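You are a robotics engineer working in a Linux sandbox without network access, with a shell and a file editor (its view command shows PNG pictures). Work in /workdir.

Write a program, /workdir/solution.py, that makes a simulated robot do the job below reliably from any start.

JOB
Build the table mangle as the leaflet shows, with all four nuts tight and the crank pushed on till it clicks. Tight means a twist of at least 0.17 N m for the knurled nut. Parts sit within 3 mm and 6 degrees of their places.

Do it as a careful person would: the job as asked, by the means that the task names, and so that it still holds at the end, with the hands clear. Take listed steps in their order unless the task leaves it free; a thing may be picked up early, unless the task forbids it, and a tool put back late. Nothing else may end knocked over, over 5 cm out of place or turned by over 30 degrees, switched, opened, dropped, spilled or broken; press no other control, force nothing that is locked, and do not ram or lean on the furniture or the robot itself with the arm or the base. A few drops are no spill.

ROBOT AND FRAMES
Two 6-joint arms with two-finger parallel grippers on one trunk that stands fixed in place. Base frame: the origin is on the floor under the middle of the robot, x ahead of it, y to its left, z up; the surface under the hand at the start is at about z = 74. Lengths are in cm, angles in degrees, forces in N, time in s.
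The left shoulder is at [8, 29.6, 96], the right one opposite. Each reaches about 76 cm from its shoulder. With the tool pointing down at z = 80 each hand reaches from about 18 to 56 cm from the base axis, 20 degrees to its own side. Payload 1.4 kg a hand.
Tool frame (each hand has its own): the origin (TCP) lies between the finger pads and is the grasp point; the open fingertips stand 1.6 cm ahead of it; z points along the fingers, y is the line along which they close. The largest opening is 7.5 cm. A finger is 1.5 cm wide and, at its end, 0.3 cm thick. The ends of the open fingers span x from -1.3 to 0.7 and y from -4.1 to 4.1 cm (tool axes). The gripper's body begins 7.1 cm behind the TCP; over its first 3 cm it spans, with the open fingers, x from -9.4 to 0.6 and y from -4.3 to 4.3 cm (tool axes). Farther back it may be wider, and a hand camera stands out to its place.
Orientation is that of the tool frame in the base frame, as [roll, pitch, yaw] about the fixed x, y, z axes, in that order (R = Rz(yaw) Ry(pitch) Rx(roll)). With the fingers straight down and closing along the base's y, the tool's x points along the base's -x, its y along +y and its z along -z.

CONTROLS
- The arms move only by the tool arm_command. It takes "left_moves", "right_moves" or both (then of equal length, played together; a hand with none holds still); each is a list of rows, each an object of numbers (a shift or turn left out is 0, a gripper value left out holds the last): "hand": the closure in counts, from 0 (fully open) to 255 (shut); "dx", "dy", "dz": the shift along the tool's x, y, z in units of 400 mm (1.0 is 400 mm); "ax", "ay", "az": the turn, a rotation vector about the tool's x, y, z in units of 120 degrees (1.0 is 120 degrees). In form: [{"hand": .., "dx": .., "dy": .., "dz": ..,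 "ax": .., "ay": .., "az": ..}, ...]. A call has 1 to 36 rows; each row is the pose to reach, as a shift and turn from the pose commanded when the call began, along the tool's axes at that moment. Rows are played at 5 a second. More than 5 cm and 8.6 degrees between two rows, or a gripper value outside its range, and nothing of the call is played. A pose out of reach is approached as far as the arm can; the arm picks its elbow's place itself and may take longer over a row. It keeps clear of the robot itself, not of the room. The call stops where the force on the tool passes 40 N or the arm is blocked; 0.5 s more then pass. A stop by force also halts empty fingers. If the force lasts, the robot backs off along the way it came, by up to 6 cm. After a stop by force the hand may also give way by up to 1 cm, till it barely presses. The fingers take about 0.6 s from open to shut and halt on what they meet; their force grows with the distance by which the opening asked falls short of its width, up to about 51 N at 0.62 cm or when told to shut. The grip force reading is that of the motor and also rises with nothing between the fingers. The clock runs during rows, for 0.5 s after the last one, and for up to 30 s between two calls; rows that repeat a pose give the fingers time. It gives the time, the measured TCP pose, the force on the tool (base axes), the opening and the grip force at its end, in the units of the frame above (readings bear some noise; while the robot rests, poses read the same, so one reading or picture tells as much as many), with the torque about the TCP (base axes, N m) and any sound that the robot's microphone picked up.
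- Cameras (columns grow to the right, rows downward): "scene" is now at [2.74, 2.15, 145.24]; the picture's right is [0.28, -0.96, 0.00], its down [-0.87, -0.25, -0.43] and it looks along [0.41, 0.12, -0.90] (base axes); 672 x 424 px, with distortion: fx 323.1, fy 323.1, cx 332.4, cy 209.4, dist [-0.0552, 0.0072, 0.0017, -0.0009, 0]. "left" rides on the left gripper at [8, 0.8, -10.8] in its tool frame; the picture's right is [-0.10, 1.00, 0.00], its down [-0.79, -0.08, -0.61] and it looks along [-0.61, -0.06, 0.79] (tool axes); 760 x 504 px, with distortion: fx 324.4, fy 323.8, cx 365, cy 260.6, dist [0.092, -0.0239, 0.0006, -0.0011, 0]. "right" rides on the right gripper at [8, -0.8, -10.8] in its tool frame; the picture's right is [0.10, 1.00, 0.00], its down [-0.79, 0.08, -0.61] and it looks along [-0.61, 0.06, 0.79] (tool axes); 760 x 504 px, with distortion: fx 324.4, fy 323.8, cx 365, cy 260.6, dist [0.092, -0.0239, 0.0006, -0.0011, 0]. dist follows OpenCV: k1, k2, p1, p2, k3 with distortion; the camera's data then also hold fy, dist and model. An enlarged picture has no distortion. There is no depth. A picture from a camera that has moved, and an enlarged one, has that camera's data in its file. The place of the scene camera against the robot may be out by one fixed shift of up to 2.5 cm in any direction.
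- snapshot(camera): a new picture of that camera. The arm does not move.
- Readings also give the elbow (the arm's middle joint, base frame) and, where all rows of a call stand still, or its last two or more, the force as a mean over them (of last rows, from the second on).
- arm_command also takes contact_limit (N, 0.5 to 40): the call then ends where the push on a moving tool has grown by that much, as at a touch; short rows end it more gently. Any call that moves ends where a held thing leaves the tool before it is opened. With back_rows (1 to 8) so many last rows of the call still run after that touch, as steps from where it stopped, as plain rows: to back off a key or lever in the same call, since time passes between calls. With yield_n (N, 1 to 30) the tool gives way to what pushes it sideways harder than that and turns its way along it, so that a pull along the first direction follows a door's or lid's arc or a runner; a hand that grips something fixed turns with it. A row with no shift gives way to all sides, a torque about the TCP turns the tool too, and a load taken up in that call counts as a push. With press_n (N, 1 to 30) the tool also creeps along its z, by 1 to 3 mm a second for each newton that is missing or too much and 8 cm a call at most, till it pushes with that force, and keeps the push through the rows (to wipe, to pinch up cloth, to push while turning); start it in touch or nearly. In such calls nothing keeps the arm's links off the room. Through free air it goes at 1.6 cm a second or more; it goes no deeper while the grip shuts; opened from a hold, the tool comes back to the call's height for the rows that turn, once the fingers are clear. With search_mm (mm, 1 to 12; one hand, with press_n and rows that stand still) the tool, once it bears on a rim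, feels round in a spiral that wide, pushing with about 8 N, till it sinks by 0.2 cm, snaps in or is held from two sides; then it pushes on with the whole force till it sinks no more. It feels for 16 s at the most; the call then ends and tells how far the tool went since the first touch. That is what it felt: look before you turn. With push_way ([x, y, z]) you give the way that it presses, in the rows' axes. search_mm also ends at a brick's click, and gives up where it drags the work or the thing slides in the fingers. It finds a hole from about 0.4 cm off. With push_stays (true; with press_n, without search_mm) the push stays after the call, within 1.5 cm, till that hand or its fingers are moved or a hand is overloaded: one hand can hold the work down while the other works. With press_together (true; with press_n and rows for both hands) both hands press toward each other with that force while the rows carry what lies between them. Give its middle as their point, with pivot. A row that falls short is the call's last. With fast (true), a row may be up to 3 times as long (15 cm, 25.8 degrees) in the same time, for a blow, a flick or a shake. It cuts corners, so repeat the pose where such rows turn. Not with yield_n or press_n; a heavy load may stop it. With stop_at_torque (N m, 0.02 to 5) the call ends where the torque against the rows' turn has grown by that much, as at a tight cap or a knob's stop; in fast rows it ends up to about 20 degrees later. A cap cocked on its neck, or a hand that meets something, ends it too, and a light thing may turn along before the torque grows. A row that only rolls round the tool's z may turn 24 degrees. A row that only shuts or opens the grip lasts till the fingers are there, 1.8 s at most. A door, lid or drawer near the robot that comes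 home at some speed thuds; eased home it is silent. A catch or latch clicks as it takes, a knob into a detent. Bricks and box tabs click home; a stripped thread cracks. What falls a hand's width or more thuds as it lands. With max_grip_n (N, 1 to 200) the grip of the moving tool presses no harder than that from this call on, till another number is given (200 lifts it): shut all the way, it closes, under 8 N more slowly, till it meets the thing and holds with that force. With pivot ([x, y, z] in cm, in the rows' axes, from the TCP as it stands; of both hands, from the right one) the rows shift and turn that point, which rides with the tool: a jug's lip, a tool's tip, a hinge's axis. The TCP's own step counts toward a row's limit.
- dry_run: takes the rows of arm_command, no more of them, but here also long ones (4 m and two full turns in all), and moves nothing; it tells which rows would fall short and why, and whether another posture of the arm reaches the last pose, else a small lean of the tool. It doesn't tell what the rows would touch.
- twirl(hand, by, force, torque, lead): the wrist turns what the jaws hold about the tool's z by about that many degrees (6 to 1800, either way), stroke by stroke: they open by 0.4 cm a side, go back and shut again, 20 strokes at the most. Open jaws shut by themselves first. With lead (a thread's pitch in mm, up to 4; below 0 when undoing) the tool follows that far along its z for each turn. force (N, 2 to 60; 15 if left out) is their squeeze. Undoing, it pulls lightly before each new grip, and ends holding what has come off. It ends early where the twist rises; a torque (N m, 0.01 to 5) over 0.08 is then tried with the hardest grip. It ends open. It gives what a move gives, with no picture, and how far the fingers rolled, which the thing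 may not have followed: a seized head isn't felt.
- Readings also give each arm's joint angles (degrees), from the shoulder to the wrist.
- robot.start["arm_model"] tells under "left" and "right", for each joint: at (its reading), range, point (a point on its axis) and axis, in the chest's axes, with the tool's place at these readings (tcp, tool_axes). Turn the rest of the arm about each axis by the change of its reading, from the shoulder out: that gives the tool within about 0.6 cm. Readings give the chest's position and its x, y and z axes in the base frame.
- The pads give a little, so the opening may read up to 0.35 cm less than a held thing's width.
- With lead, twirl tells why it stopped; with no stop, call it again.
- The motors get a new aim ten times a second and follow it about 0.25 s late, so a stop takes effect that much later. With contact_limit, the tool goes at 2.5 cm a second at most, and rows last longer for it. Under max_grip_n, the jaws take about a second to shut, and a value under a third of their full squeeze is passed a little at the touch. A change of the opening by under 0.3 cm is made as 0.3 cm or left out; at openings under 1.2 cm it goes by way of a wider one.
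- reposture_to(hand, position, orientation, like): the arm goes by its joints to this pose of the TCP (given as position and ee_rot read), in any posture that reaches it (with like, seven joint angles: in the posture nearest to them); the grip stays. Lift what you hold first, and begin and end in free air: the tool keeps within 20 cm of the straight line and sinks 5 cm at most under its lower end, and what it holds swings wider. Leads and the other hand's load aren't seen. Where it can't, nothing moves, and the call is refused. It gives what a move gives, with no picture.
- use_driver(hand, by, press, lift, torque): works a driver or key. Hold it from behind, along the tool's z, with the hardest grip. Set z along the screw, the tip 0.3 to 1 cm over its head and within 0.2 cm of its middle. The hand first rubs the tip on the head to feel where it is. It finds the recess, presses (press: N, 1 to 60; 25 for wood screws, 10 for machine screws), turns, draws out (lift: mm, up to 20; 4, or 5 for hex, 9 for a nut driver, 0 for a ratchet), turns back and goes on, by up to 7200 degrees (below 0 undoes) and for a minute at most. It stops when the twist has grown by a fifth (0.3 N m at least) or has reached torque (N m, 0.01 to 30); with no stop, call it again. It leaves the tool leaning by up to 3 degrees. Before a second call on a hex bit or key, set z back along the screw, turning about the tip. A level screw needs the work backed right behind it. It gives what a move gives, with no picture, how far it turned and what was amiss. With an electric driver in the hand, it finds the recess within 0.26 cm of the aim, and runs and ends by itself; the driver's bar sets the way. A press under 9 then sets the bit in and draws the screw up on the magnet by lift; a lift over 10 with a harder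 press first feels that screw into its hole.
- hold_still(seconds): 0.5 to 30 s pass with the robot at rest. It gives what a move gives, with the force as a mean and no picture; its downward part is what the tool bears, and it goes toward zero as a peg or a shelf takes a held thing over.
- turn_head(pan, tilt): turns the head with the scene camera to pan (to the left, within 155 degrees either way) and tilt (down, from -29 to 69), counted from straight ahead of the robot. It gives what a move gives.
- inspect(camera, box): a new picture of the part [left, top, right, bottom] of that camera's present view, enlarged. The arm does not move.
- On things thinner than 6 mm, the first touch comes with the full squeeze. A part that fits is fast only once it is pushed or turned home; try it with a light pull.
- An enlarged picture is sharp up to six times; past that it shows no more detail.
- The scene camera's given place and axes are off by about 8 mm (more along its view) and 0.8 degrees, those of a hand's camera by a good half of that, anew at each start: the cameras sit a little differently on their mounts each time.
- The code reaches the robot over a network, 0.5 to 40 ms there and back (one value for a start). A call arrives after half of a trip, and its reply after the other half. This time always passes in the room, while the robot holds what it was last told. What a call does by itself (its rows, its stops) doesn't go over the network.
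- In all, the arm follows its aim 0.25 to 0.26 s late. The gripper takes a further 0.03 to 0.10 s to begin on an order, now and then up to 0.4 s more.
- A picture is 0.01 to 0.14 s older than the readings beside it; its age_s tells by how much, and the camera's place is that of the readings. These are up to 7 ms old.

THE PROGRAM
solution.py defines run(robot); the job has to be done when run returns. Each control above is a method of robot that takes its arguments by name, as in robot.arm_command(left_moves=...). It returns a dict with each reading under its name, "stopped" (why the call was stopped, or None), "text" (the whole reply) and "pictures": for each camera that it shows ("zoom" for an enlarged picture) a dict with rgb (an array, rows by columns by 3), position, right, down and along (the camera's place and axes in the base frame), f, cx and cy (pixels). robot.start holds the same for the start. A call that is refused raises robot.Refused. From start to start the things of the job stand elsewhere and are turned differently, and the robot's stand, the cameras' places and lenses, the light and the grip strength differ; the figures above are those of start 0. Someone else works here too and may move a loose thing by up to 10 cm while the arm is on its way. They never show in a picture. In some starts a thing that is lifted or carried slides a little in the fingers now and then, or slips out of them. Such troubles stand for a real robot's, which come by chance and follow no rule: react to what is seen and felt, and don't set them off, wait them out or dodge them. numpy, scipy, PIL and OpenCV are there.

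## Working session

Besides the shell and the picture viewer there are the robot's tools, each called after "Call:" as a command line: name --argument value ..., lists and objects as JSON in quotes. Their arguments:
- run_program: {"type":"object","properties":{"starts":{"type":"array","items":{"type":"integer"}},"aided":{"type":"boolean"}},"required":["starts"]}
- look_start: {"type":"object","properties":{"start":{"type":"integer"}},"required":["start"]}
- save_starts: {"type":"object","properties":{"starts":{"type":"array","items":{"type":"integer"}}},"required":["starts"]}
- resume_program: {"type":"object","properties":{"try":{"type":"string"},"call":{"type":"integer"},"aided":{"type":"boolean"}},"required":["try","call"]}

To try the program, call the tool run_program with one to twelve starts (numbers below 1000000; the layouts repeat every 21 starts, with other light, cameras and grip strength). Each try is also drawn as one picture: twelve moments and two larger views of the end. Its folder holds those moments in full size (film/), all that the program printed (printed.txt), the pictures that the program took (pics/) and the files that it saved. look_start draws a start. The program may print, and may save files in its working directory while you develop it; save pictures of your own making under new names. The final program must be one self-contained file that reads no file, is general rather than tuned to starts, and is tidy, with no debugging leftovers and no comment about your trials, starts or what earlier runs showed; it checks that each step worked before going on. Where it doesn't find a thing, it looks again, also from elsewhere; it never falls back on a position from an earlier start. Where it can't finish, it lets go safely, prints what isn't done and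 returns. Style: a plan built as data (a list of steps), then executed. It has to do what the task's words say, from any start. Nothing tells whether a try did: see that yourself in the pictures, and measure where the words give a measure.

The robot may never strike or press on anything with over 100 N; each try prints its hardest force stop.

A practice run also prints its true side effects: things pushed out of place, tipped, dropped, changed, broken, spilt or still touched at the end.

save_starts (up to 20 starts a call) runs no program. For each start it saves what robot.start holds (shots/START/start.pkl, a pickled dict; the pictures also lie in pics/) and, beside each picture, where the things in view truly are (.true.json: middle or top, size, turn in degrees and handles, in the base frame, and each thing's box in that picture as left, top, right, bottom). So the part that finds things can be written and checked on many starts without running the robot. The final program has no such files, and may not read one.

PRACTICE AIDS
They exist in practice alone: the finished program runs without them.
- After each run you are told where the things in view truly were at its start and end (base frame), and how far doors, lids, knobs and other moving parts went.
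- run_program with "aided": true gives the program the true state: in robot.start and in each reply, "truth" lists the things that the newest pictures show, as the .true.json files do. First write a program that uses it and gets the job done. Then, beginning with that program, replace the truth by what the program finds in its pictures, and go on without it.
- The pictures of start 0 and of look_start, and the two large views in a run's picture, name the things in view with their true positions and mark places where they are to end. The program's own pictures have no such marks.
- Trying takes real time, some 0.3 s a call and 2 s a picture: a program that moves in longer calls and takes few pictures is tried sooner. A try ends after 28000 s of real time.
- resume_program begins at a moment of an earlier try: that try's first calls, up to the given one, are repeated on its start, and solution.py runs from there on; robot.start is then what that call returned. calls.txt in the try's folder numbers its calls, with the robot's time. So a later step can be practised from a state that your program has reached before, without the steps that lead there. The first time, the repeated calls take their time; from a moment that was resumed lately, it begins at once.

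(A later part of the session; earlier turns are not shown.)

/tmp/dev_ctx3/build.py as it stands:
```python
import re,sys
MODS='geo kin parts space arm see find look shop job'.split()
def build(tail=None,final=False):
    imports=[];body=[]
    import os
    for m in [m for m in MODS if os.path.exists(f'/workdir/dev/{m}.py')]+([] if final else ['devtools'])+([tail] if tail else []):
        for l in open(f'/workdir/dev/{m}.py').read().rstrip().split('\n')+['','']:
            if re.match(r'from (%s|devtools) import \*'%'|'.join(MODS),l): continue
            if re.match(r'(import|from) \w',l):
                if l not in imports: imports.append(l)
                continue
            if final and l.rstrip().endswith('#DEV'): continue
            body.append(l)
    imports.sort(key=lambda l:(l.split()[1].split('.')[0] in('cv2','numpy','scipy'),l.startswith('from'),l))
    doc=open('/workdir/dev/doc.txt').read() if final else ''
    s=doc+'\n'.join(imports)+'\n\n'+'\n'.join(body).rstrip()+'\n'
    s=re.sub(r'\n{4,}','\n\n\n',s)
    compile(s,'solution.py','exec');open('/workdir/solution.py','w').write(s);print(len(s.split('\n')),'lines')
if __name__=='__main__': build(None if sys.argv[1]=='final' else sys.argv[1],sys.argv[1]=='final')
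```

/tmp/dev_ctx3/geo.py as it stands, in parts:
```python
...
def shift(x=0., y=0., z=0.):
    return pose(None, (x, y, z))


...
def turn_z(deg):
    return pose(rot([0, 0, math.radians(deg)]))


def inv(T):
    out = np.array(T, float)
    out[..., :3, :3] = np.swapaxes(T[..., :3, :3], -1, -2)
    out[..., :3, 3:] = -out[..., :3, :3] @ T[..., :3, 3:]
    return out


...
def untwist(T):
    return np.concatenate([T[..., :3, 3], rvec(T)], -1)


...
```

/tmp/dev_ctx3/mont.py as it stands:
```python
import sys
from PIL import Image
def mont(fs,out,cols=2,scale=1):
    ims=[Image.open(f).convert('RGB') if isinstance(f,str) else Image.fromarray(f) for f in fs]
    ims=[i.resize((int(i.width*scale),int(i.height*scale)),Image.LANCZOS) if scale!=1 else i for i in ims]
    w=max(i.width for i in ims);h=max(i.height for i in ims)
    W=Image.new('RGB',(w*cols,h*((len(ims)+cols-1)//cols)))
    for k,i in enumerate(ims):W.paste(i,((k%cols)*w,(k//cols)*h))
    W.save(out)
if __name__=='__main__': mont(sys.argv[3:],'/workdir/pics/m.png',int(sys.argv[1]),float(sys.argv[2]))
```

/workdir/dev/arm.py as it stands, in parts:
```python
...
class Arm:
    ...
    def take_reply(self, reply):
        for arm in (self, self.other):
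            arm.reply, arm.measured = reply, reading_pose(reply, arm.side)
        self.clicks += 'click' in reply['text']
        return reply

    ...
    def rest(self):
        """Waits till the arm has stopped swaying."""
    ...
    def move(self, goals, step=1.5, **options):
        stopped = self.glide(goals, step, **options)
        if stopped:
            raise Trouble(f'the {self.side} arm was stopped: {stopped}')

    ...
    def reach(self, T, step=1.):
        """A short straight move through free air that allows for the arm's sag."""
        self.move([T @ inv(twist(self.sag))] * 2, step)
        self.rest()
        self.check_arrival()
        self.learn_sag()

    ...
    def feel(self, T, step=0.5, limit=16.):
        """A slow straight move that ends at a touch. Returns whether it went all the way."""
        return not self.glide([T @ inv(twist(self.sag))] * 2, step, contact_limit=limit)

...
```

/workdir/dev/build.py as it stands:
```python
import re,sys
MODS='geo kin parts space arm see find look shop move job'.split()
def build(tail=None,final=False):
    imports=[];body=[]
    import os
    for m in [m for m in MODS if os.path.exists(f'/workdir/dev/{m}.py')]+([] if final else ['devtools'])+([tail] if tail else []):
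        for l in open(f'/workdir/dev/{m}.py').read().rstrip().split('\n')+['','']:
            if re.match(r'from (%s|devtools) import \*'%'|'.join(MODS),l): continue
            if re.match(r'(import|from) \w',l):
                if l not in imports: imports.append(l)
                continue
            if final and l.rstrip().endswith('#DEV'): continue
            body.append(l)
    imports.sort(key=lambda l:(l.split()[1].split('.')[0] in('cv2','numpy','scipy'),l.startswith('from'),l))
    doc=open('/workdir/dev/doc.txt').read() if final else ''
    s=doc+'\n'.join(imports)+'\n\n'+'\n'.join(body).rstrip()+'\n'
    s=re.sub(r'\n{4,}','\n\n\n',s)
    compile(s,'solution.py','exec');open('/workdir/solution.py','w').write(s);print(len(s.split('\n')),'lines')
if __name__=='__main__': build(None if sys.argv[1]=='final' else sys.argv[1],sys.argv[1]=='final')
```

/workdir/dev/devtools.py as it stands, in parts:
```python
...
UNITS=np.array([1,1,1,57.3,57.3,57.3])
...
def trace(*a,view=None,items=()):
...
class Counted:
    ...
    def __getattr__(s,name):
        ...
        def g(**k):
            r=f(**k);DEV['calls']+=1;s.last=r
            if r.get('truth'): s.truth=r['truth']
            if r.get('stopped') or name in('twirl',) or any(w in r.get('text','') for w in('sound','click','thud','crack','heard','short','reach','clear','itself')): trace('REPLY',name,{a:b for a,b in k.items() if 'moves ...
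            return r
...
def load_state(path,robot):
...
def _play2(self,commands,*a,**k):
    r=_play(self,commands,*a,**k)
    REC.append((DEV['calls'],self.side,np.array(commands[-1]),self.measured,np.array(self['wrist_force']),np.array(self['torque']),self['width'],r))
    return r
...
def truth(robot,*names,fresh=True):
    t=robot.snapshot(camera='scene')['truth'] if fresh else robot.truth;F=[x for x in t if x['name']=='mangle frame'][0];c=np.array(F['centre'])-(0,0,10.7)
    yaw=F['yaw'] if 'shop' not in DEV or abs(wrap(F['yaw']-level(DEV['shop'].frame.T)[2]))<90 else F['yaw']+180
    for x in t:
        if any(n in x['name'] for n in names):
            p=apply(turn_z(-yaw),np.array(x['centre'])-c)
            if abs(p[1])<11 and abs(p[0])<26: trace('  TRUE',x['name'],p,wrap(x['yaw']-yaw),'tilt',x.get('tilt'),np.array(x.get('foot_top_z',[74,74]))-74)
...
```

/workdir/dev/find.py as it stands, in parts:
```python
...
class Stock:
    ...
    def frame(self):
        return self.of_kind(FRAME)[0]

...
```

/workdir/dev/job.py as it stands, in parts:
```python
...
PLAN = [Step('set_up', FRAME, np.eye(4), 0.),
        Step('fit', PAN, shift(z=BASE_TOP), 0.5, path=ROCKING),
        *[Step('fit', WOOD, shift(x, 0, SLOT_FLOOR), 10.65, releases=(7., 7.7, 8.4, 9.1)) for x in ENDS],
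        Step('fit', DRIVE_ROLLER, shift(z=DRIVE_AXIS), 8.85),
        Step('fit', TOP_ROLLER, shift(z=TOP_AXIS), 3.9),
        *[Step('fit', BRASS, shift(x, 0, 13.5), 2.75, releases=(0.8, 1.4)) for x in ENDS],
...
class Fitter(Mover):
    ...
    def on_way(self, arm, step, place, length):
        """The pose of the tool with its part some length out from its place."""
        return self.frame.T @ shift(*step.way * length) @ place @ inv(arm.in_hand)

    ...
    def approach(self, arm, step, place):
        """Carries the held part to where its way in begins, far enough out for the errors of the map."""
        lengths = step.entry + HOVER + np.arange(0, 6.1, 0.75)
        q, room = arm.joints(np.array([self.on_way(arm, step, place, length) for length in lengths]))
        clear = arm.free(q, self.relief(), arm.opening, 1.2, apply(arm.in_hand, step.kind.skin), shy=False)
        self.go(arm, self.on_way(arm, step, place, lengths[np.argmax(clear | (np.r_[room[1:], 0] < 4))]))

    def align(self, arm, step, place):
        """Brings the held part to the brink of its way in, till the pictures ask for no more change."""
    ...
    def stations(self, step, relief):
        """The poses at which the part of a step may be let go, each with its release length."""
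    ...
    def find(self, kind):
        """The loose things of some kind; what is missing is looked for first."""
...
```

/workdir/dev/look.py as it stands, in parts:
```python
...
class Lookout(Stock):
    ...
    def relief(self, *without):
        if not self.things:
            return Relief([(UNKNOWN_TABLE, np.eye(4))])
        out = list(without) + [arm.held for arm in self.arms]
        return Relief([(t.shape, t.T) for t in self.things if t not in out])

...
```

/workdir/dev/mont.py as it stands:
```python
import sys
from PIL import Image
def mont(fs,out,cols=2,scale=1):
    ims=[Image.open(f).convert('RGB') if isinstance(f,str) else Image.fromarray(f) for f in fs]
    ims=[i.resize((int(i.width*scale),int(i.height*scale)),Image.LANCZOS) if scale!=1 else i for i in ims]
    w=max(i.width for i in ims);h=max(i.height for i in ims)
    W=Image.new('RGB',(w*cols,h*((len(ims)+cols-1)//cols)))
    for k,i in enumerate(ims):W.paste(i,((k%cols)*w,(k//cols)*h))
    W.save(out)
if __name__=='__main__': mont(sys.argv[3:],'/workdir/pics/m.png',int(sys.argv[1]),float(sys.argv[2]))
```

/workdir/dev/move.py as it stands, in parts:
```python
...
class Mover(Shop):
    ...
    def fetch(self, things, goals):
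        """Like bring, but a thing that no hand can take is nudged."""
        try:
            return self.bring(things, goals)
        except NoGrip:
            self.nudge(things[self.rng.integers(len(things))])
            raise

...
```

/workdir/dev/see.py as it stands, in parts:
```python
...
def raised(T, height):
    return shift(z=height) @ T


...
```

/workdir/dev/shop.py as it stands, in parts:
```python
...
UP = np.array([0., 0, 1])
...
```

View /workdir/pics/m.png

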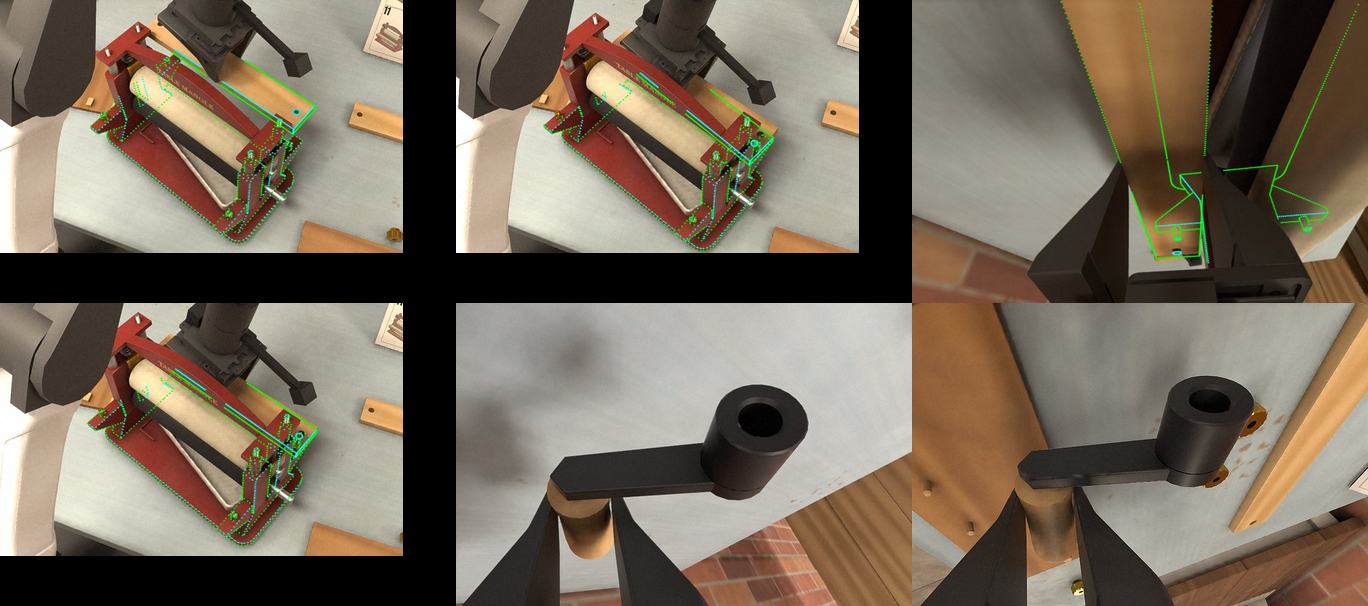

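```bash
cd /workdir/dev; sed -n '/^class Shape/,$p' geo.py
```

```text
class Shape:
    """Union of solids with sample points on its edges; wires are extra lines such as the rims of holes."""

    def __init__(self, solids, wires=(), spacing=0.25, layout=None):
        self.solids = solids
        self.planes = np.vstack([s.planes for s in solids])
        self.first = np.cumsum([0] + [len(s.planes) for s in solids[:-1]])
        self.corners = np.vstack([s.corners for s in solids])
        self.centres = np.array([s.corners.mean(0) for s in solids])
        self.radii = np.array([np.linalg.norm(s.corners - c, axis=1).max() for s, c in zip(solids, self.centres)])
        self.lo, self.hi = self.corners.min(0), self.corners.max(0)
        self.centre = (self.lo + self.hi) / 2
        self.radius = np.linalg.norm(self.corners - self.centre, axis=1).max()
        segments = [np.hstack([s.corners[s.edges[:, 0]], s.corners[s.edges[:, 1]],
                               s.planes[s.edges[:, 2], :3], s.planes[s.edges[:, 3], :3]]) for s in solids if s.drawn]
        segments += [np.hstack([w[:-1], w[1:], np.zeros((len(w) - 1, 6))]) for w in wires]
        tags = [s.tag for s in solids if s.drawn] + ['wire'] * len(wires)
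        tags = np.repeat(tags, [len(s) for s in segments])
        segments = np.vstack(segments) if segments else np.zeros((0, 12))
        a, b, n1, n2 = np.split(segments, 4, axis=1)
        if layout is None:
            length = np.linalg.norm(b - a, axis=1)
            marks = np.arange(spacing / 2, length.sum(), spacing)
            index = np.searchsorted(np.cumsum(length), marks)
            long = np.nonzero(length > 1.5 * spacing)[0]
            counts = np.round(length[long] / spacing).astype(int)
            short = length[index] <= 1.5 * spacing
            along = np.r_[1 - (np.cumsum(length)[index] - marks)[short] / length[index[short]],
                          np.concatenate([(np.arange(c) + 0.5) / c for c in counts] + [[]])]
            index = np.r_[index[short], np.repeat(long, counts)]
            keep = self._exposed(a[index] + along[:, None] * (b - a)[index], unit(b - a)[index], n1[index], n2[index])
            layout = index[keep], along[keep]
        self.layout = index, along = layout
        self.points = a[index] + along[:, None] * (b - a)[index]
        self.tangents, self.n1, self.n2, self.tags = unit(b - a)[index], n1[index], n2[index], tags[index]
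        self.wire = ~self.n1.any(1)
        self.smooth = (self.n1 * self.n2).sum(1) > 0.93

    def _exposed(self, points, tangents, n1, n2):
        """Edge samples that are neither buried nor on a flat seam between two solids."""
        keep = np.ones(len(points), bool)
        smooth = (n1 * n2).sum(1) > 0.93
        keep[smooth] = self.distance(points[smooth] + 0.004 * n1[smooth]) > 0
        sharp = np.nonzero(n1.any(1) & ~smooth)[0]
        u, v = n1[sharp], np.cross(tangents[sharp], n1[sharp])
        filled = sum(self.distance(points[sharp] + 0.02 * (math.cos(a) * u + math.sin(a) * v)) < 0
                     for a in (np.arange(24) + 0.5) * np.pi / 12)
        keep[sharp] = (np.abs(filled - 12) > 1) & (filled < 23)
        return keep

    def distance(self, X):
        """Lower bound of the distance from points to the shape, negative inside."""
        if not len(X):
            return np.zeros(0)
        return np.maximum.reduceat(X @ self.planes[:, :3].T + self.planes[:, 3], self.first, axis=1).min(1)

    def blocks(self, X, eye, grow=-0.015):
        """Which of the points are hidden from the eye by this shape."""
        hidden = np.zeros(len(X), bool)
        ray = eye - X
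        reach = (ray * ray).sum(1)
        for solid, centre, radius in zip(self.solids, self.centres, self.radii):
            t = np.clip(((centre - X) * ray).sum(1) / reach, 0, 1)
            near = np.nonzero((np.linalg.norm(X + t[:, None] * ray - centre, axis=1) < radius + abs(grow)) & ~hidden)[0]
            if len(near):
                d = X[near] @ solid.planes[:, :3].T + solid.planes[:, 3] - grow
                rate = ray[near] @ solid.planes[:, :3].T
                rate[rate == 0] = 1e-12
                t = -d / rate
                hidden[near] = np.where(rate < 0, t, 0).max(1).clip(0) < np.where(rate > 0, t, 1).min(1).clip(None, 1)
        return hidden

    def outline(self, eye):
        """Indices of the edge samples in sight of the eye, and which of them lie on a silhouette."""
        view = eye - self.points
        f1, f2 = (view * self.n1).sum(1) > 0, (view * self.n2).sum(1) > 0
        index = np.nonzero(self.wire | (f1 != f2) | (f1 & f2 & ~self.smooth))[0]
        index = index[~self.blocks(self.points[index], eye)]
        return index, (f1 != f2)[index]


# ---------------------------------------------------------------- pictures

class View:
    """A picture without lens distortion and the pose of its camera."""

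    def __init__(self, picture, T=None):
        self.rgb = np.ascontiguousarray(picture['rgb'])
        self.f, self.c = float(picture['f']), np.array([picture['cx'], picture['cy']], float)
        self.size = np.array(self.rgb.shape[1::-1])
        self.valid = np.ones(self.rgb.shape[:2], np.uint8)
        if picture.get('dist') is not None:
            K = np.array([[self.f, 0, self.c[0]], [0, picture.get('fy', self.f), self.c[1]], [0, 0, 1]])
            straight = np.array([[self.f, 0, self.c[0]], [0, self.f, self.c[1]], [0, 0, 1]])
            maps = cv2.initUndistortRectifyMap(K, np.array(picture['dist'], float), None, straight,
                                               tuple(map(int, self.size)), cv2.CV_32FC1)
            self.rgb = cv2.remap(self.rgb, *maps, cv2.INTER_LINEAR, borderMode=cv2.BORDER_REPLICATE)
            self.valid = cv2.remap(self.valid, *maps, cv2.INTER_NEAREST)
        axes = np.array([picture['right'], picture['down'], picture['along']], float).T
        self.T = pose(Rotation.from_matrix(axes).as_matrix(), picture['position']) if T is None else T
        self.cover, self._smoothed, self.glare = [], {}, cv2.blur(self.rgb, (5, 5))[..., :2].min(2) > 248

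    def shrunk(self, factor):
        """The same view with fewer pixels."""
        if factor > 0.9:
            return self
        size = tuple(int(n) for n in self.size * factor)
        ratio, out = np.array(size) / self.size, copy.copy(self)
        out.rgb, out.valid, glare = (cv2.resize(a, size, interpolation=cv2.INTER_AREA)
                                     for a in (self.rgb, self.valid, self.glare.astype(np.uint8)))
        out.f, out.c, out.size = self.f * ratio.mean(), (self.c + 0.5) * ratio - 0.5, np.array(size)
        out.glare, out._smoothed = glare > 0, {}
        return out

    def pixels(self, Y):
        """Pixels of points given in the camera's frame."""
        return Y[..., :2] / np.maximum(Y[..., 2:], 0.3) * self.f + self.c

    def project(self, X):
        return self.pixels(apply(inv(self.T), X))

    def inside(self, uv, border=2):
        ok = ((uv >= border) & (uv < self.size - 1 - border)).all(-1)
        ij = np.clip(uv, 0, self.size - 1).astype(int)
        return ok & (self.valid[ij[..., 1], ij[..., 0]] > 0)

    def on_plane(self, uv, z):
        """Where the rays of pixels meet the level plane at height z."""
        uv = np.asarray(uv, float)
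        ray = np.concatenate([(uv - self.c) / self.f, np.ones(uv.shape[:-1] + (1,))], -1) @ self.T[:3, :3].T
        return self.T[:3, 3] + ray * ((z - self.T[2, 3]) / np.minimum(ray[..., 2:], -1e-3))

    def tones(self, blur):
        """Log brightness and two log colour ratios, smoothed."""
        if blur not in self._smoothed:
            log = np.log(cv2.GaussianBlur(self.rgb.astype(np.float32), (0, 0), blur) + 14)
            mix = np.array([[0.35, 0.45, 0.2], [1.1, -1.1, 0], [0.45, 0.45, -0.9]], np.float32)
            self._smoothed[blur] = log @ mix.T
        return self._smoothed[blur]

    def mask(self, shape, T):
        """Silhouette of a shape at the pose T."""
        out = np.zeros(self.rgb.shape[:2], np.uint8)
        M = inv(self.T) @ T
        for solid in shape.solids:
            Y = apply(M, solid.corners)
            if Y[:, 2].max() > 0.5:
                cv2.fillConvexPoly(out, cv2.convexHull(np.round(self.pixels(Y) * 8).astype(np.int32)), 1, shift=3)
        return out


def sample(image, uv):
    uv = uv.astype(np.float32)
    return cv2.remap(image, uv[..., 0], uv[..., 1], cv2.INTER_LINEAR, borderMode=cv2.BORDER_REPLICATE)


class Trace:
    """The edges of a shape in one view, each with the image edges found across it."""

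    def __init__(self, view, shape, T, reach, cover=(), most=500):
        M = inv(view.T) @ T
        index, contour = shape.outline(inv(M)[:3, 3])
        Y = apply(M, shape.points[index])
        uv = view.pixels(Y)
        step = view.pixels(Y + 0.05 * shape.tangents[index] @ M[:3, :3].T) - uv
        ok = (Y[:, 2] > 2) & view.inside(uv) & (np.linalg.norm(step, axis=1) * Y[:, 2] > 0.01 * view.f)
        for other, U, grow in list(cover) + view.cover:
            k = np.nonzero(ok)[0]
            ok[k] = ~other.blocks(apply(inv(U) @ T, shape.points[index[k]]), apply(inv(U), view.T[:3, 3]), grow)
        k = np.nonzero(ok)[0]
        if len(k) > most:
            k = k[np.linspace(0, len(k) - 1, most).astype(int)]
        self.view, self.index, self.contour, self.uv = view, index[k], contour[k], uv[k]
        self.points, self.n = shape.points[self.index], len(k)
        if not self.n:
            return
        along = unit(step[k])
        self.normal = along[:, ::-1] * (1, -1)
        self.scale = view.f / np.median(Y[k, 2])
        pitch = max(1., reach * self.scale / 24)
        half = max(3, int(reach * self.scale / pitch) + 2)
        offsets = np.arange(-half, half + 1) * pitch
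        grid = self.uv[:, None] + offsets[None, :, None] * self.normal[:, None]
        image = view.tones(0.9 if pitch < 1.6 else 1.8 if pitch < 3.2 else 3.5)
        profile = sum(sample(image, grid + s * 2.2 * pitch * along[:, None]) for s in (-1, 0, 1)) / 3
        slope = np.linalg.norm(profile[:, 2:] - profile[:, :-2], axis=2)
        a, b, c = slope[:, :-2], slope[:, 1:-1], slope[:, 2:]
        peak = np.where((b > a) & (b >= c), b, 0)
        best = np.argsort(-peak, axis=1)[:, :5]
        fraction = 0.5 * (a - c) / np.minimum(a - 2 * b + c, -1e-6)
        self.found = offsets[2:-2][best] + pitch * np.take_along_axis(fraction, best, 1).clip(-0.5, 0.5)
        strength = np.take_along_axis(peak, best, 1)
        self.strength = strength ** 2 / (strength ** 2 + 0.12 ** 2)

    def offsets(self, M, points=None):
        """How far each sample lies across its edge when the shape is at M in the camera's frame."""
        Y = apply(M, self.points if points is None else points)
        return ((self.view.pixels(Y) - self.uv) * self.normal).sum(1), Y

    def match(self, offsets, sigma):
        """Soft assignment: residual (pixels) and weight of each sample."""
        residual = self.found - offsets[:, None]
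        w = self.strength * np.exp(-0.5 * (residual / sigma) ** 2)
        total = w.sum(1)
        return (w * residual).sum(1) / (total + 1e-9), total / (total + 0.12)

    def jacobian(self, M, Y):
        """Change of the offsets with a small motion of the shape in its own frame."""
        g = np.c_[self.normal, -(self.normal * Y[:, :2]).sum(1) / Y[:, 2]] * (self.view.f / Y[:, 2:]) @ M[:3, :3]
        return np.c_[g, np.cross(self.points, g)]

    def equations(self, M, sigma, weights=1.):
        """Normal equations for a small motion of the shape in its own frame."""
        offsets, Y = self.offsets(M)
        residual, weight = self.match(offsets, sigma)
        weight, J = weight * weights / sigma ** 2, self.jacobian(M, Y)
        return J.T @ (J * weight[:, None]), J.T @ (weight * residual)

    def support(self, M, sigma):
        """For each sample, how well an image edge bears it out (0 to 1)."""
        residual = self.found - self.offsets(M)[0][:, None]
        return (self.strength * np.exp(-0.5 * (residual / sigma) ** 2)).max(1)


def fit_pose(views, shape, T, reaches, prior=None, cover=(), most=500):
    """Slides the shape's edges onto the image edges. prior is (pose, 6x6 information in the shape's frame)."""
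    anchor, hold = prior if prior else (T, stiffness(3, 20))
    information = hold
    for reach in reaches:
        traces = [t for t in (Trace(v, shape, T, reach, cover, most) for v in views) if t.n > 5]
        for width in (0.6, 0.45, 0.35, 0.25, 0.2):
            information, pull = hold.copy(), hold @ untwist(inv(T) @ anchor)
            for t in traces:
                H, g = t.equations(inv(t.view.T) @ T, max(1., width * reach * t.scale), min(1., 40 / t.n))
                information, pull = information + H, pull + g
            T = T @ twist(np.linalg.solve(information, pull))
    return T, information


def edge_score(views, shape, T, tolerance, cover=(), most=500):
    """Mean support of the shape's visible edges, silhouettes counting double, and their number."""
    total = count = 0.
    for view in views:
        t = Trace(view, shape, T, 2.5 * tolerance, cover, most)
        if t.n:
            w = 0.5 + 0.5 * t.contour
            total += w @ t.support(inv(view.T) @ T, max(1., tolerance * t.scale))
            count += w.sum()
    return total / max(count, 1e-9), count
```

```bash
cd /workdir; ./L 037_start33 249 283 ' (side|refine|confirm) '; echo; ./L 037_start30 340 615 ' (side|refine|confirm|frame|held|align|rest) ' | awk 'NR<14 || NR>52'; echo; ./L 037_start37 147 222 ' (side|refine|confirm|frame|rest) '
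```

```text
c249 STATE 0 t=521 real=788
c249 STEP 1 fit drip pan
c249 legs drip pan 1 .69 left leans 4.99 5.00 [38.89 67.79 75.00] [36.62 22.57 75.40]
c258 gripped drip pan 5.49 17.30 [0 .04 .08 -.16 -.09 -.06]
c264 frame .93 [-.12 .11 -.02 .21 .50 .68] #36
c265 held drip pan .53 [-.76 0 -.10 -.15 -.25 -.13] #37
c265   ERR drip pan [.05 .07 .06] tilt .61 [1]
c265 align drip pan 7.55 1.00 [.73 -.02 7.66 -.04 -1.09 -.44] 
c270 frame .94 [.08 -.01 -.05 -.12 -.30 0] #38
c271 held drip pan .56 [-.42 .02 -.18 .17 -.79 -.31] #39
c271   ERR drip pan [-.28 .09 .13] tilt .17 [1]
c271 align drip pan 1.70 .47 [-.65 -.04 1.93 -.02 -.04 .27] 
c274 frame .94 [.11 0 -.04 -.02 -.22 -.10] #40
c275 held drip pan .56 [-.46 .03 -.17 .43 -1.04 -.40] #41
c275   ERR drip pan [-.24 .01 .06] tilt 2.25 [3]
c275 align drip pan .85 .12 [-.94 .09 1.16 -.16 2.27 .79] 
c277 rocked [.66 .26 .01 .40 -1.71 -.92] [-2.80 -3.00 21.20]
c280 frame .91 [-.03 0 .12 .17 .36 .08] #42
c281 fitted drip pan .27 [.33 .11 .28 -1.21 -1.88 .24] #43
c282   TRUE drip pan [.91 .42 2.90] -2.00 tilt 0 [1.90 3.90]
c283 STATE 1 t=579 real=886
c283 STEP 2 fit wood
c283 legs wood 1 2.70 left leans -.04 .24 [52.63 8.65 75.10] [32.53 10.63 87.24]

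c340 STATE 0 t=658 real=960
c340 STEP 1 fit drip pan
c340 legs drip pan 1 .69 left leans 4.80 5.00 [34.93 66.06 74.98] [35.98 14.82 75.40]
c348 gripped drip pan 5.49 18.50 [-.06 -.09 -.02 .03 .07 -.06]
c356   ERR drip pan [-.26 -.15 .41] tilt .47 [0]
c362   ERR drip pan [-.20 -.14 .43] tilt .15 [1]
c366   ERR drip pan [-.24 -.15 .44] tilt .36 [0]
c368 rocked [-.31 .38 .43 .66 .89 -.75] [2.00 .70 18.60]
c372   ERR drip pan [-.06 -.19 .38] tilt .63 [3]
c376   ERR drip pan [-.26 -.14 .38] tilt .74 [4]
c380   ERR drip pan [-.33 -.13 .35] tilt 1.02 [4]
c384   ERR drip pan [.16 -.10 .18] tilt 2.92 [3]
c390   ERR drip pan [-.28 -.18 .35] tilt .54 [2]
c592 rocked [0 .18 .22 .54 .28 2.66] [11.00 3.30 16.80]
c596   ERR drip pan [.07 -.18 .39] tilt 1.48 [4]
c600   ERR drip pan [.20 -.18 .35] tilt .46 [3]
c604   ERR drip pan [.12 -.15 .42] tilt 1.68 [2]
c608   ERR drip pan [.02 -.15 .39] tilt 1.50 [3]
c610 rocked [.07 .18 .11 .50 .40 2.20] [20 12.40 22.40]
c614 fitted drip pan .57 [-.05 .23 .33 5.55 -.09 1.60] #141
c615   TRUE drip pan [-.07 .21 2.70] 2.00 tilt 5 [1.40 3.90]

c147 STATE 0 t=298 real=445
c147 STEP 1 fit drip pan
c147 legs drip pan 1 .68 left leans 4.97 5.00 [31.15 66.54 75.00] [41.37 20.76 75.40]
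c156 gripped drip pan 5.47 15.90 [.05 .13 .18 -.09 .14 .01]
c162 held drip pan .14 [-.44 -.01 -.94 -.01 -8.41 .01] #28
c162 held drip pan .14 [-.44 -.01 -.94 -.01 -8.41 .01] #29
c162 held drip pan .21 [1.57 .05 .26 .07 -22.56 .85] #30
c162 TROUBLE the drip pan is not to be made out in the fingers
c166 held drip pan .28 [-.27 .04 -.36 -.03 -31.89 -.55] #31
c166 held drip pan .35 [.70 -.01 .62 .06 -42.55 -1.40] #32
c169 REPLY arm_command {} t: 350.0 | left hand out of reach, approached as far as the arm can: row 4 (row 4: joint 4 at its end (1 is at the shoulder); short by 1.6 cm an
c169 legs drip pan 1 .67 left leans 5.00 4.61 [31.00 65.00 75.00] [41.41 20.91 75.26]
c177 gripped drip pan 5.47 16.20 [-.12 -.07 -.03 .09 -.55 .28]
c183 held drip pan .16 [-.99 -.01 .68 -.05 8.72 .24] #36
c183 held drip pan .16 [-.99 -.01 .68 -.05 8.72 .24] #37
c183 held drip pan .22 [-2.03 0 -.23 .12 -14.56 -1.29] #38
c183 TROUBLE the drip pan is not to be made out in the fingers
c187 held drip pan .24 [-1.13 -.03 -.05 -.06 10.19 .40] #39
c187 held drip pan .13 [1.40 -.01 -1.65 .03 -14.57 -.18] #40
c190 legs drip pan 1 .77 left leans 5.00 5.16 [31.00 65.00 75.00] [41.12 20.98 75.34]
c198 gripped drip pan 5.49 16.60 [-.01 -.01 .09 -.07 .17 -.06]
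c204 held drip pan .58 [-.03 -.01 -.12 .32 .29 .17] #44
c204   ERR drip pan [.12 .02 -.14] tilt .90 [1]
c204 align drip pan 7.63 .85 [.13 -.70 7.66 -.81 .40 -1.00] 
c210 held drip pan .53 [-.35 -.02 -.08 .56 .47 .24] #46
c210   ERR drip pan [.19 .03 -.03] tilt .64 [0]
c210 align drip pan 1.70 .16 [.08 .10 1.87 -.66 -.01 .04] 
c214 held drip pan .55 [-.36 0 -.09 .99 .31 .15] #48
c214   ERR drip pan [.25 .07 -.08] tilt .83 [0]
c214 align drip pan .85 .11 [.06 .02 .92 -.86 -.13 .08] 
c216 rocked [.10 -.10 -.09 -.33 -.14 .19] [-3.00 -2.10 4.30]
c220 fitted drip pan .64 [-.08 -.05 -.02 -1.85 -.15 .01] #50
c221   TRUE drip pan [-.10 -.02 2.40] 0 tilt 0 [1.40 3.40]
c222 STATE 1 t=448 real=688
c222 STEP 2 fit wood
c222 legs wood 1 4.83 left leans 14.97 15.00 [46.12 -4.33 75.10] [39.52 8.43 87.19]
```

```bash
cd /workdir/dev; rm -f ../pics/m.png; r=../runs/037_start; ./../L 037_start30 348 368 | grep -E 'held|frame' | cut -c1-90; python3 mont.py 3 0.6 ${r}33/dbg/040.jpg ${r}33/dbg/041.jpg ${r}33/dbg/043.jpg ${r}30/dbg/060.jpg ${r}30/dbg/061.jpg ${r}37/dbg/028.jpg
```

```text
c355 frame .92 [.13 -.08 -.09 -.02 .23 -.44] #51
c356 held drip pan .41 [.39 -.08 -.59 -.51 .11 .21] #52
c361 frame .95 [.40 .03 .02 .15 .13 .29] #53
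c362 held drip pan .44 [.10 -.07 -.56 -.16 .01 .19] #54
c365 frame .95 [0 -.02 -.05 0 .03 -.03] #55
c366 held drip pan .45 [.10 -.07 -.58 -.31 -.05 .20] #56
```

View /workdir/pics/m.png

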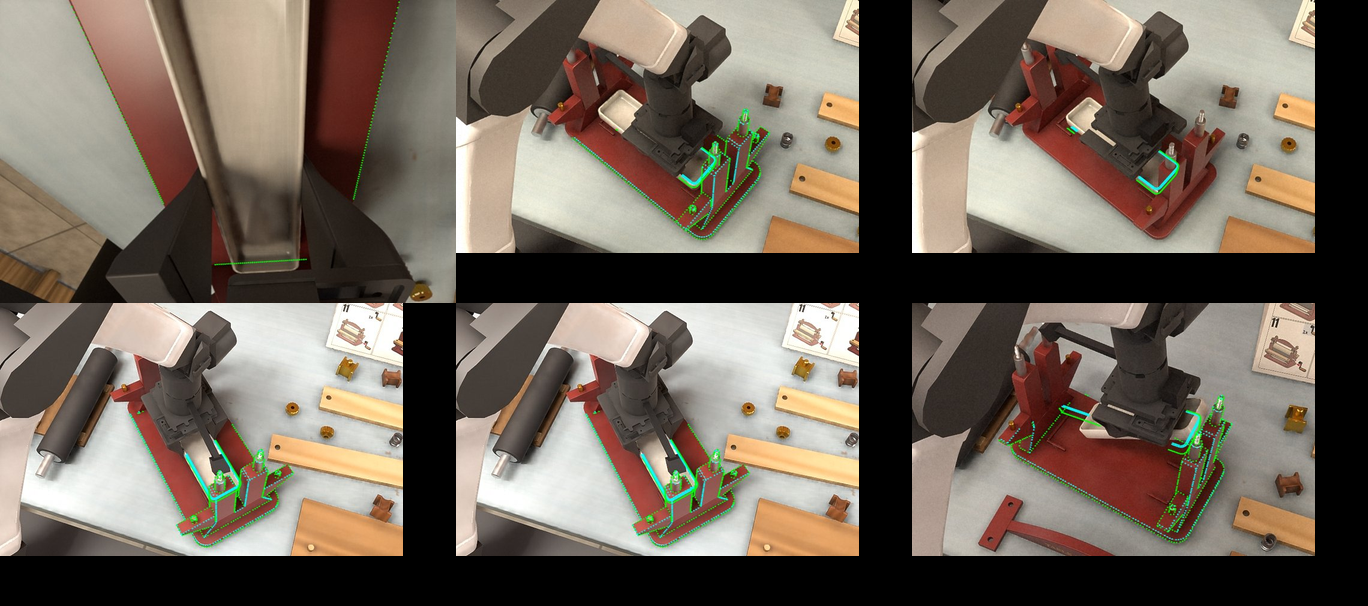

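```bash
cd /workdir; ./L 037_start37 147 162 | cut -c1-120; cd dev; cat > e12.py <<'EOF'
from devtools import *
def seek(arm,way,mm,force,n=2):
    t0=arm.reply['t']
    r=arm.take_reply(arm.robot.arm_command(**{arm.side+'_moves':[dict(dz=0.)]*n},press_n=force,search_mm=mm,push_way=[float(a) for a in way@arm.T[:3,:3]]))
    trace('SEEK',r['t']-t0,r['stopped'],' | '.join(l for l in r['text'].split('\n') if not l.startswith(('left_','right_','chest','head','truth','left joints','right joints')))[:600])
    arm.commanded=arm.measured
@guarded
def run(robot):
    shop=load_state('037_start33/state_0.pkl',robot);step=PLAN[1]
    things=shop.find(step.kind);stations=shop.stations(step,shop.relief(*things))
    arm,station,T=shop.fetch(things,list(stations));place=inv(shop.frame.T)@T
    step.entry=0.9
    shop.approach(arm,step,place);shop.align(arm,step,place);truth(robot,'pan')
    for dx,dy,yaw in [(0,0,0),(0,.3,0),(.3,0,0),(.3,.3,0),(-.4,-.3,1),(-.2,.2,-1.5)]:
        aim=shift(dx,dy)@turn_z(yaw)@place
        arm.reach(shop.on_way(arm,step,aim,1.2));arm.feel(shop.on_way(arm,step,aim,0.6));truth(robot,'pan')
        for k in range(3):
            seek(arm,-UP,7,10)
            trace('at',untwist(inv(shop.frame.T@place)@arm.T@arm.in_hand)*UNITS,np.array(arm['wrist_force']));truth(robot,'pan')
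            T0=arm.T;arm.move([arm.aim]*2);trace('moved',(arm.T-T0)[:3,3],np.array(arm['wrist_force']))
        arm.move(raised(arm.aim,1.5),.5);arm.rest();trace('up',untwist(inv(arm.aim)@arm.T)*UNITS)
EOF
python3 build.py e12
```

```text
c147 STATE 0 t=298 real=445
c147 STEP 1 fit drip pan
c147 legs drip pan 1 .68 left leans 4.97 5.00 [31.15 66.54 75.00] [41.37 20.76 75.40]
c151 refine drip pan .43 [-.09 -.34 .52] .44 #25
c151 confirm drip pan .68
c154 refine drip pan .40 [-.08 -.05 -.07] .28 #26
c156 gripped drip pan 5.47 15.90 [.05 .13 .18 -.09 .14 .01]
c161 frame .92 [-.16 .02 -.14 0 .39 -.35] #27
c162 side .68 [.02 .33 -.07 -.29 -.35 .56]
c162 held drip pan .14 [-.44 -.01 -.94 -.01 -8.41 .01] #28
c162 held drip pan .14 [-.44 -.01 -.94 -.01 -8.41 .01] #29
c162 held drip pan .21 [1.57 .05 .26 .07 -22.56 .85] #30
c162 TROUBLE the drip pan is not to be made out in the fingers
2893 lines
```

Call:
resume_program --try "037_start33" --call 249 --aided true

```text
start 33: the program ran to its end; ended at 619 s after 49 calls; force stops 1, the hardest at 43 N; side effects: mg frame is still touched; mg pan is still touched; picture: runs/038_start33/film.png
truly, at the start (base frame, cm): mangle frame middle [54.3, 24.5, 84.7], turned -3.0 degrees; drip pan middle [39.3, 68.5, 75.0], turned 133.0 degrees; drive roller middle [46.9, 42.9, 77.4], turned 97.0 degrees; top roller middle [44.5, 51.4, 77.4], turned -83.0 degrees; wooden bearing middle [22.4, -21.6, 75.8], turned 111.0 degrees; brass bearing middle [47.6, -14.7, 76.1], turned 93.0 degrees; coil spring middle [45.1, 4.4, 75.3], turned -30.0 degrees; feed board middle [39.5, -12.0, 74.6], turned -90.0 degrees; wooden bearing middle [52.7, 8.8, 75.1], turned 6.0 degrees; brass bearing middle [61.0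, -12.1, 76.1], turned 100.0 degrees; coil spring middle [29.7, -15.5, 76.2], turned -17.0 degrees; feed board middle [54.0, -13.0, 74.6], turned -91.0 degrees; top rail middle [30.6, 19.3, 75.9], turned -96.0 degrees; knurled nut middle [34.8, -10.1, 75.1], turned 98.0 degrees; knurled nut middle [34.8, -18.9, 74.8], turned -42.0 degrees; knurled nut middle [48.9, -21.2, 74.8], turned 91.0 degrees
truly, at the end (base frame, cm): mangle frame middle [36.8, 22.7, 84.7], turned 71.0 degrees; drip pan middle [33.9, 22.3, 77.2], turned -107.0 degrees; drive roller middle [46.9, 42.9, 77.4], turned 97.0 degrees; top roller middle [44.5, 51.4, 77.4], turned -83.0 degrees; wooden bearing middle [22.4, -21.6, 75.8], turned 111.0 degrees; brass bearing middle [47.6, -14.7, 76.1], turned 93.0 degrees; coil spring middle [45.1, 4.4, 75.3], turned -30.0 degrees; feed board middle [39.5, -12.0, 74.6], turned -90.0 degrees; wooden bearing middle [52.7, 8.8, 75.1], turned 6.0 degrees; brass bearing middle [61.0, -12.1, 76.1], turned 100.0 degrees; coil spring middle [29.7, -15.5, 76.2], turned -17.0 degrees; feed board middle [54.0, -13.0, 74.6], turned -91.0 degrees; top rail middle [24.9, 68.7, 75.9], turned -90.0 degrees; knurled nut middle [34.8, -10.1, 75.1], turned 98.0 degrees; knurled nut middle [34.8, -18.9, 74.8], turned -42.0 degrees; knurled nut middle [48.9, -21.2, 74.8], turned 91.0 degrees
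```

```bash
cd /workdir; W=330 ./L '038*' 0 9999 ' (side|refine|confirm|frame|rest|held) '
```

```text
c249 legs drip pan 1 .69 left leans 4.99 5.00 [38.89 67.79 75.00] [36.62 22.57 75.40]
c258 gripped drip pan 5.49 17.30 [-.07 .04 .12 .12 -.20 .17]
c265   ERR drip pan [-.08 .01 .01] tilt .62 [1]
c265 align drip pan 7.92 .88 [.60 -.09 7.91 -.76 -.51 -.96] 
c271   ERR drip pan [.14 .04 .01] tilt .86 [1]
c271 align drip pan 2.10 .25 [.05 .02 2.31 .62 -.33 .36] 
c275   ERR drip pan [.06 .01 -.08] tilt 2.38 [2]
c275 align drip pan 1.25 .19 [-.54 -.20 1.53 -.77 2.16 .53] 
c279   ERR drip pan [.02 -.04 -.05] tilt 2.56 [2]
c279 align drip pan 1.25 .11 [-.63 -.15 1.45 -.42 2.48 .37] 
c280   TRUE drip pan [-.60 -.10 3.90] 1.00 tilt 2 [2.50 5.30]
c283 REPLY arm_command {'contact_limit': 16.0} t: 571.4 | stops so far: 2, the hardest at 43 N | stopped in row 3 (left hand): the force on the tool passed its limit at 43 N (the readings are from after the stop); the commanded pose is now the measured one
c284   TRUE drip pan [-1.17 -.30 3.70] 1.00 tilt 4 [2.00 5.50]
c285 at [.52 -.34 .12 -1.20 .12 1.15] [.70 .40 .90]
c286   TRUE drip pan [-.03 -.22 2.70] 1.00 tilt 2 [1.40 4.00]
c287 moved [0 -.02 0] [-.30 -.70 1.50]
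c288 SEEK 17.10 None t: 594.0 | the left tool went since the first touch: [-.27, .03, .27] | stops so far: 2, the hardest at 43 N
c288 at [.58 -.72 .26 5.31 1.51 1.77] [2.70 -.70 9.10]
c289   TRUE drip pan [-.06 -.44 3.10] 2.00 tilt 7 [1.50 4.60]
c290 moved [0 0 0] [3.80 -1.30 9.80]
c291 SEEK 16.90 None t: 611.9 | the left tool went since the first touch: [-.47, .18, .0] | stops so far: 2, the hardest at 43 N
c291 at [.68 -1.11 .28 5.44 3.24 5.47] [3.40 1.10 5.00]
c292   TRUE drip pan [-.09 -.98 3.10] 6.00 tilt 7 [1.60 4.50]
c293 moved [0 .01 -.01] [2.90 1.00 8.40]
c296 up [-.51 -2.76 .51 6.41 -2.48 -1.61]
c298 Traceback (most recent call last):
  File "solution.py", line 2826, in run
    try: f(robot)
         ~^^^^^^^
  File "solution.py", line 2887, in run
    arm.reach(shop.on_way(arm,step,aim,1.2));arm.feel(shop.on_way(arm,step,aim,0.6));truth(robot,'pan')
    ~~~~~~~~~^^^^^^^^^^^^^^^^^^^^^^^^^^^^^^^
  File "solution.py", line 1016, in reach
    self.check_arrival()
    ~~~~~~~~~~~~~~~~~~^^
  File "solution.py", line 1024, in check_arrival
    raise Trouble(f'the {self.side} arm does not get where it is sent')
<run_path>.Trouble: the left arm does not get where it is sent

c298 END real=825
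```

```bash
cd /workdir; ls runs/038_start33 runs/038_start33/film | head -40; ./L '038*' 262 283 | cut -c1-150; grep -h 'align' runs/038_start33/log.txt | sed 's/.*sag/sag/'; cd dev; rm -f ../pics/m.png; python3 mont.py 2 1.0 $(ls ../runs/038_start33/dbg/*.jpg | tail -2) $(ls ../runs/038_start33/film/*.png | tail -2)
```

```text
runs/038_start33:
calls.txt
dbg
film
film.png
log.txt
pics
printed.txt
rec.pkl
solution.py

runs/038_start33/film:
00_0s.png
01_41s.png
02_81s.png
03_119s.png
04_154s.png
05_193s.png
06_239s.png
07_299s.png
08_379s.png
09_503s.png
10_571s.png
11_619s.png
c264 frame .94 [-.17 .12 .01 .14 .54 .72] #3
c265 side .62 [.03 .25 -.15 -.59 -.32 -.15]
c265 held drip pan .51 [-.54 -.01 -.05 .66 .60 -.13] #4
c265   ERR drip pan [-.08 .01 .01] tilt .62 [1]
c265 align drip pan 7.92 .88 [.60 -.09 7.91 -.76 -.51 -.96] 
c270 frame .94 [.13 -.02 -.04 .09 -.20 -.06] #5
c271 side .65 [-.08 .28 -.13 -.72 -.23 -.13]
c271 held drip pan .50 [-.79 -.01 -.07 .16 .27 -.14] #6
c271   ERR drip pan [.14 .04 .01] tilt .86 [1]
c271 align drip pan 2.10 .25 [.05 .02 2.31 .62 -.33 .36] 
c274 frame .94 [.05 0 -.07 -.02 -.19 .04] #7
c275 side .67 [-.14 .29 -.08 -.69 -.03 -.15]
c275 held drip pan .50 [-.77 -.02 -.03 .60 .53 -.07] #8
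c275   ERR drip pan [.06 .01 -.08] tilt 2.38 [2]
c275 align drip pan 1.25 .19 [-.54 -.20 1.53 -.77 2.16 .53] 
c278 frame .93 [.03 .02 -.11 .01 -.27 .14] #9
c279 side .65 [-.13 .27 -.04 -.72 .04 -.25]
c279 held drip pan .50 [-.81 -.02 -.03 .66 .56 -.05] #10
c279   ERR drip pan [.02 -.04 -.05] tilt 2.56 [2]
c279 align drip pan 1.25 .11 [-.63 -.15 1.45 -.42 2.48 .37] 
c280   TRUE drip pan [-.60 -.10 3.90] 1.00 tilt 2 [2.50 5.30]
c283 REPLY arm_command {'contact_limit': 16.0} t: 571.4 | stops so far: 2, the hardest at 43 N | stopped in row 3 (left hand): the force on the tool p
sag [0.01 0.00 0.09 -0.03 -0.18 0.15]
sag [0.01 -0.09 0.02 0.12 -0.38 -0.09]
sag [0.30 -0.29 -0.27 0.46 1.20 -0.78]
sag [0.78 -0.45 -0.51 0.73 3.40 -1.24]
```

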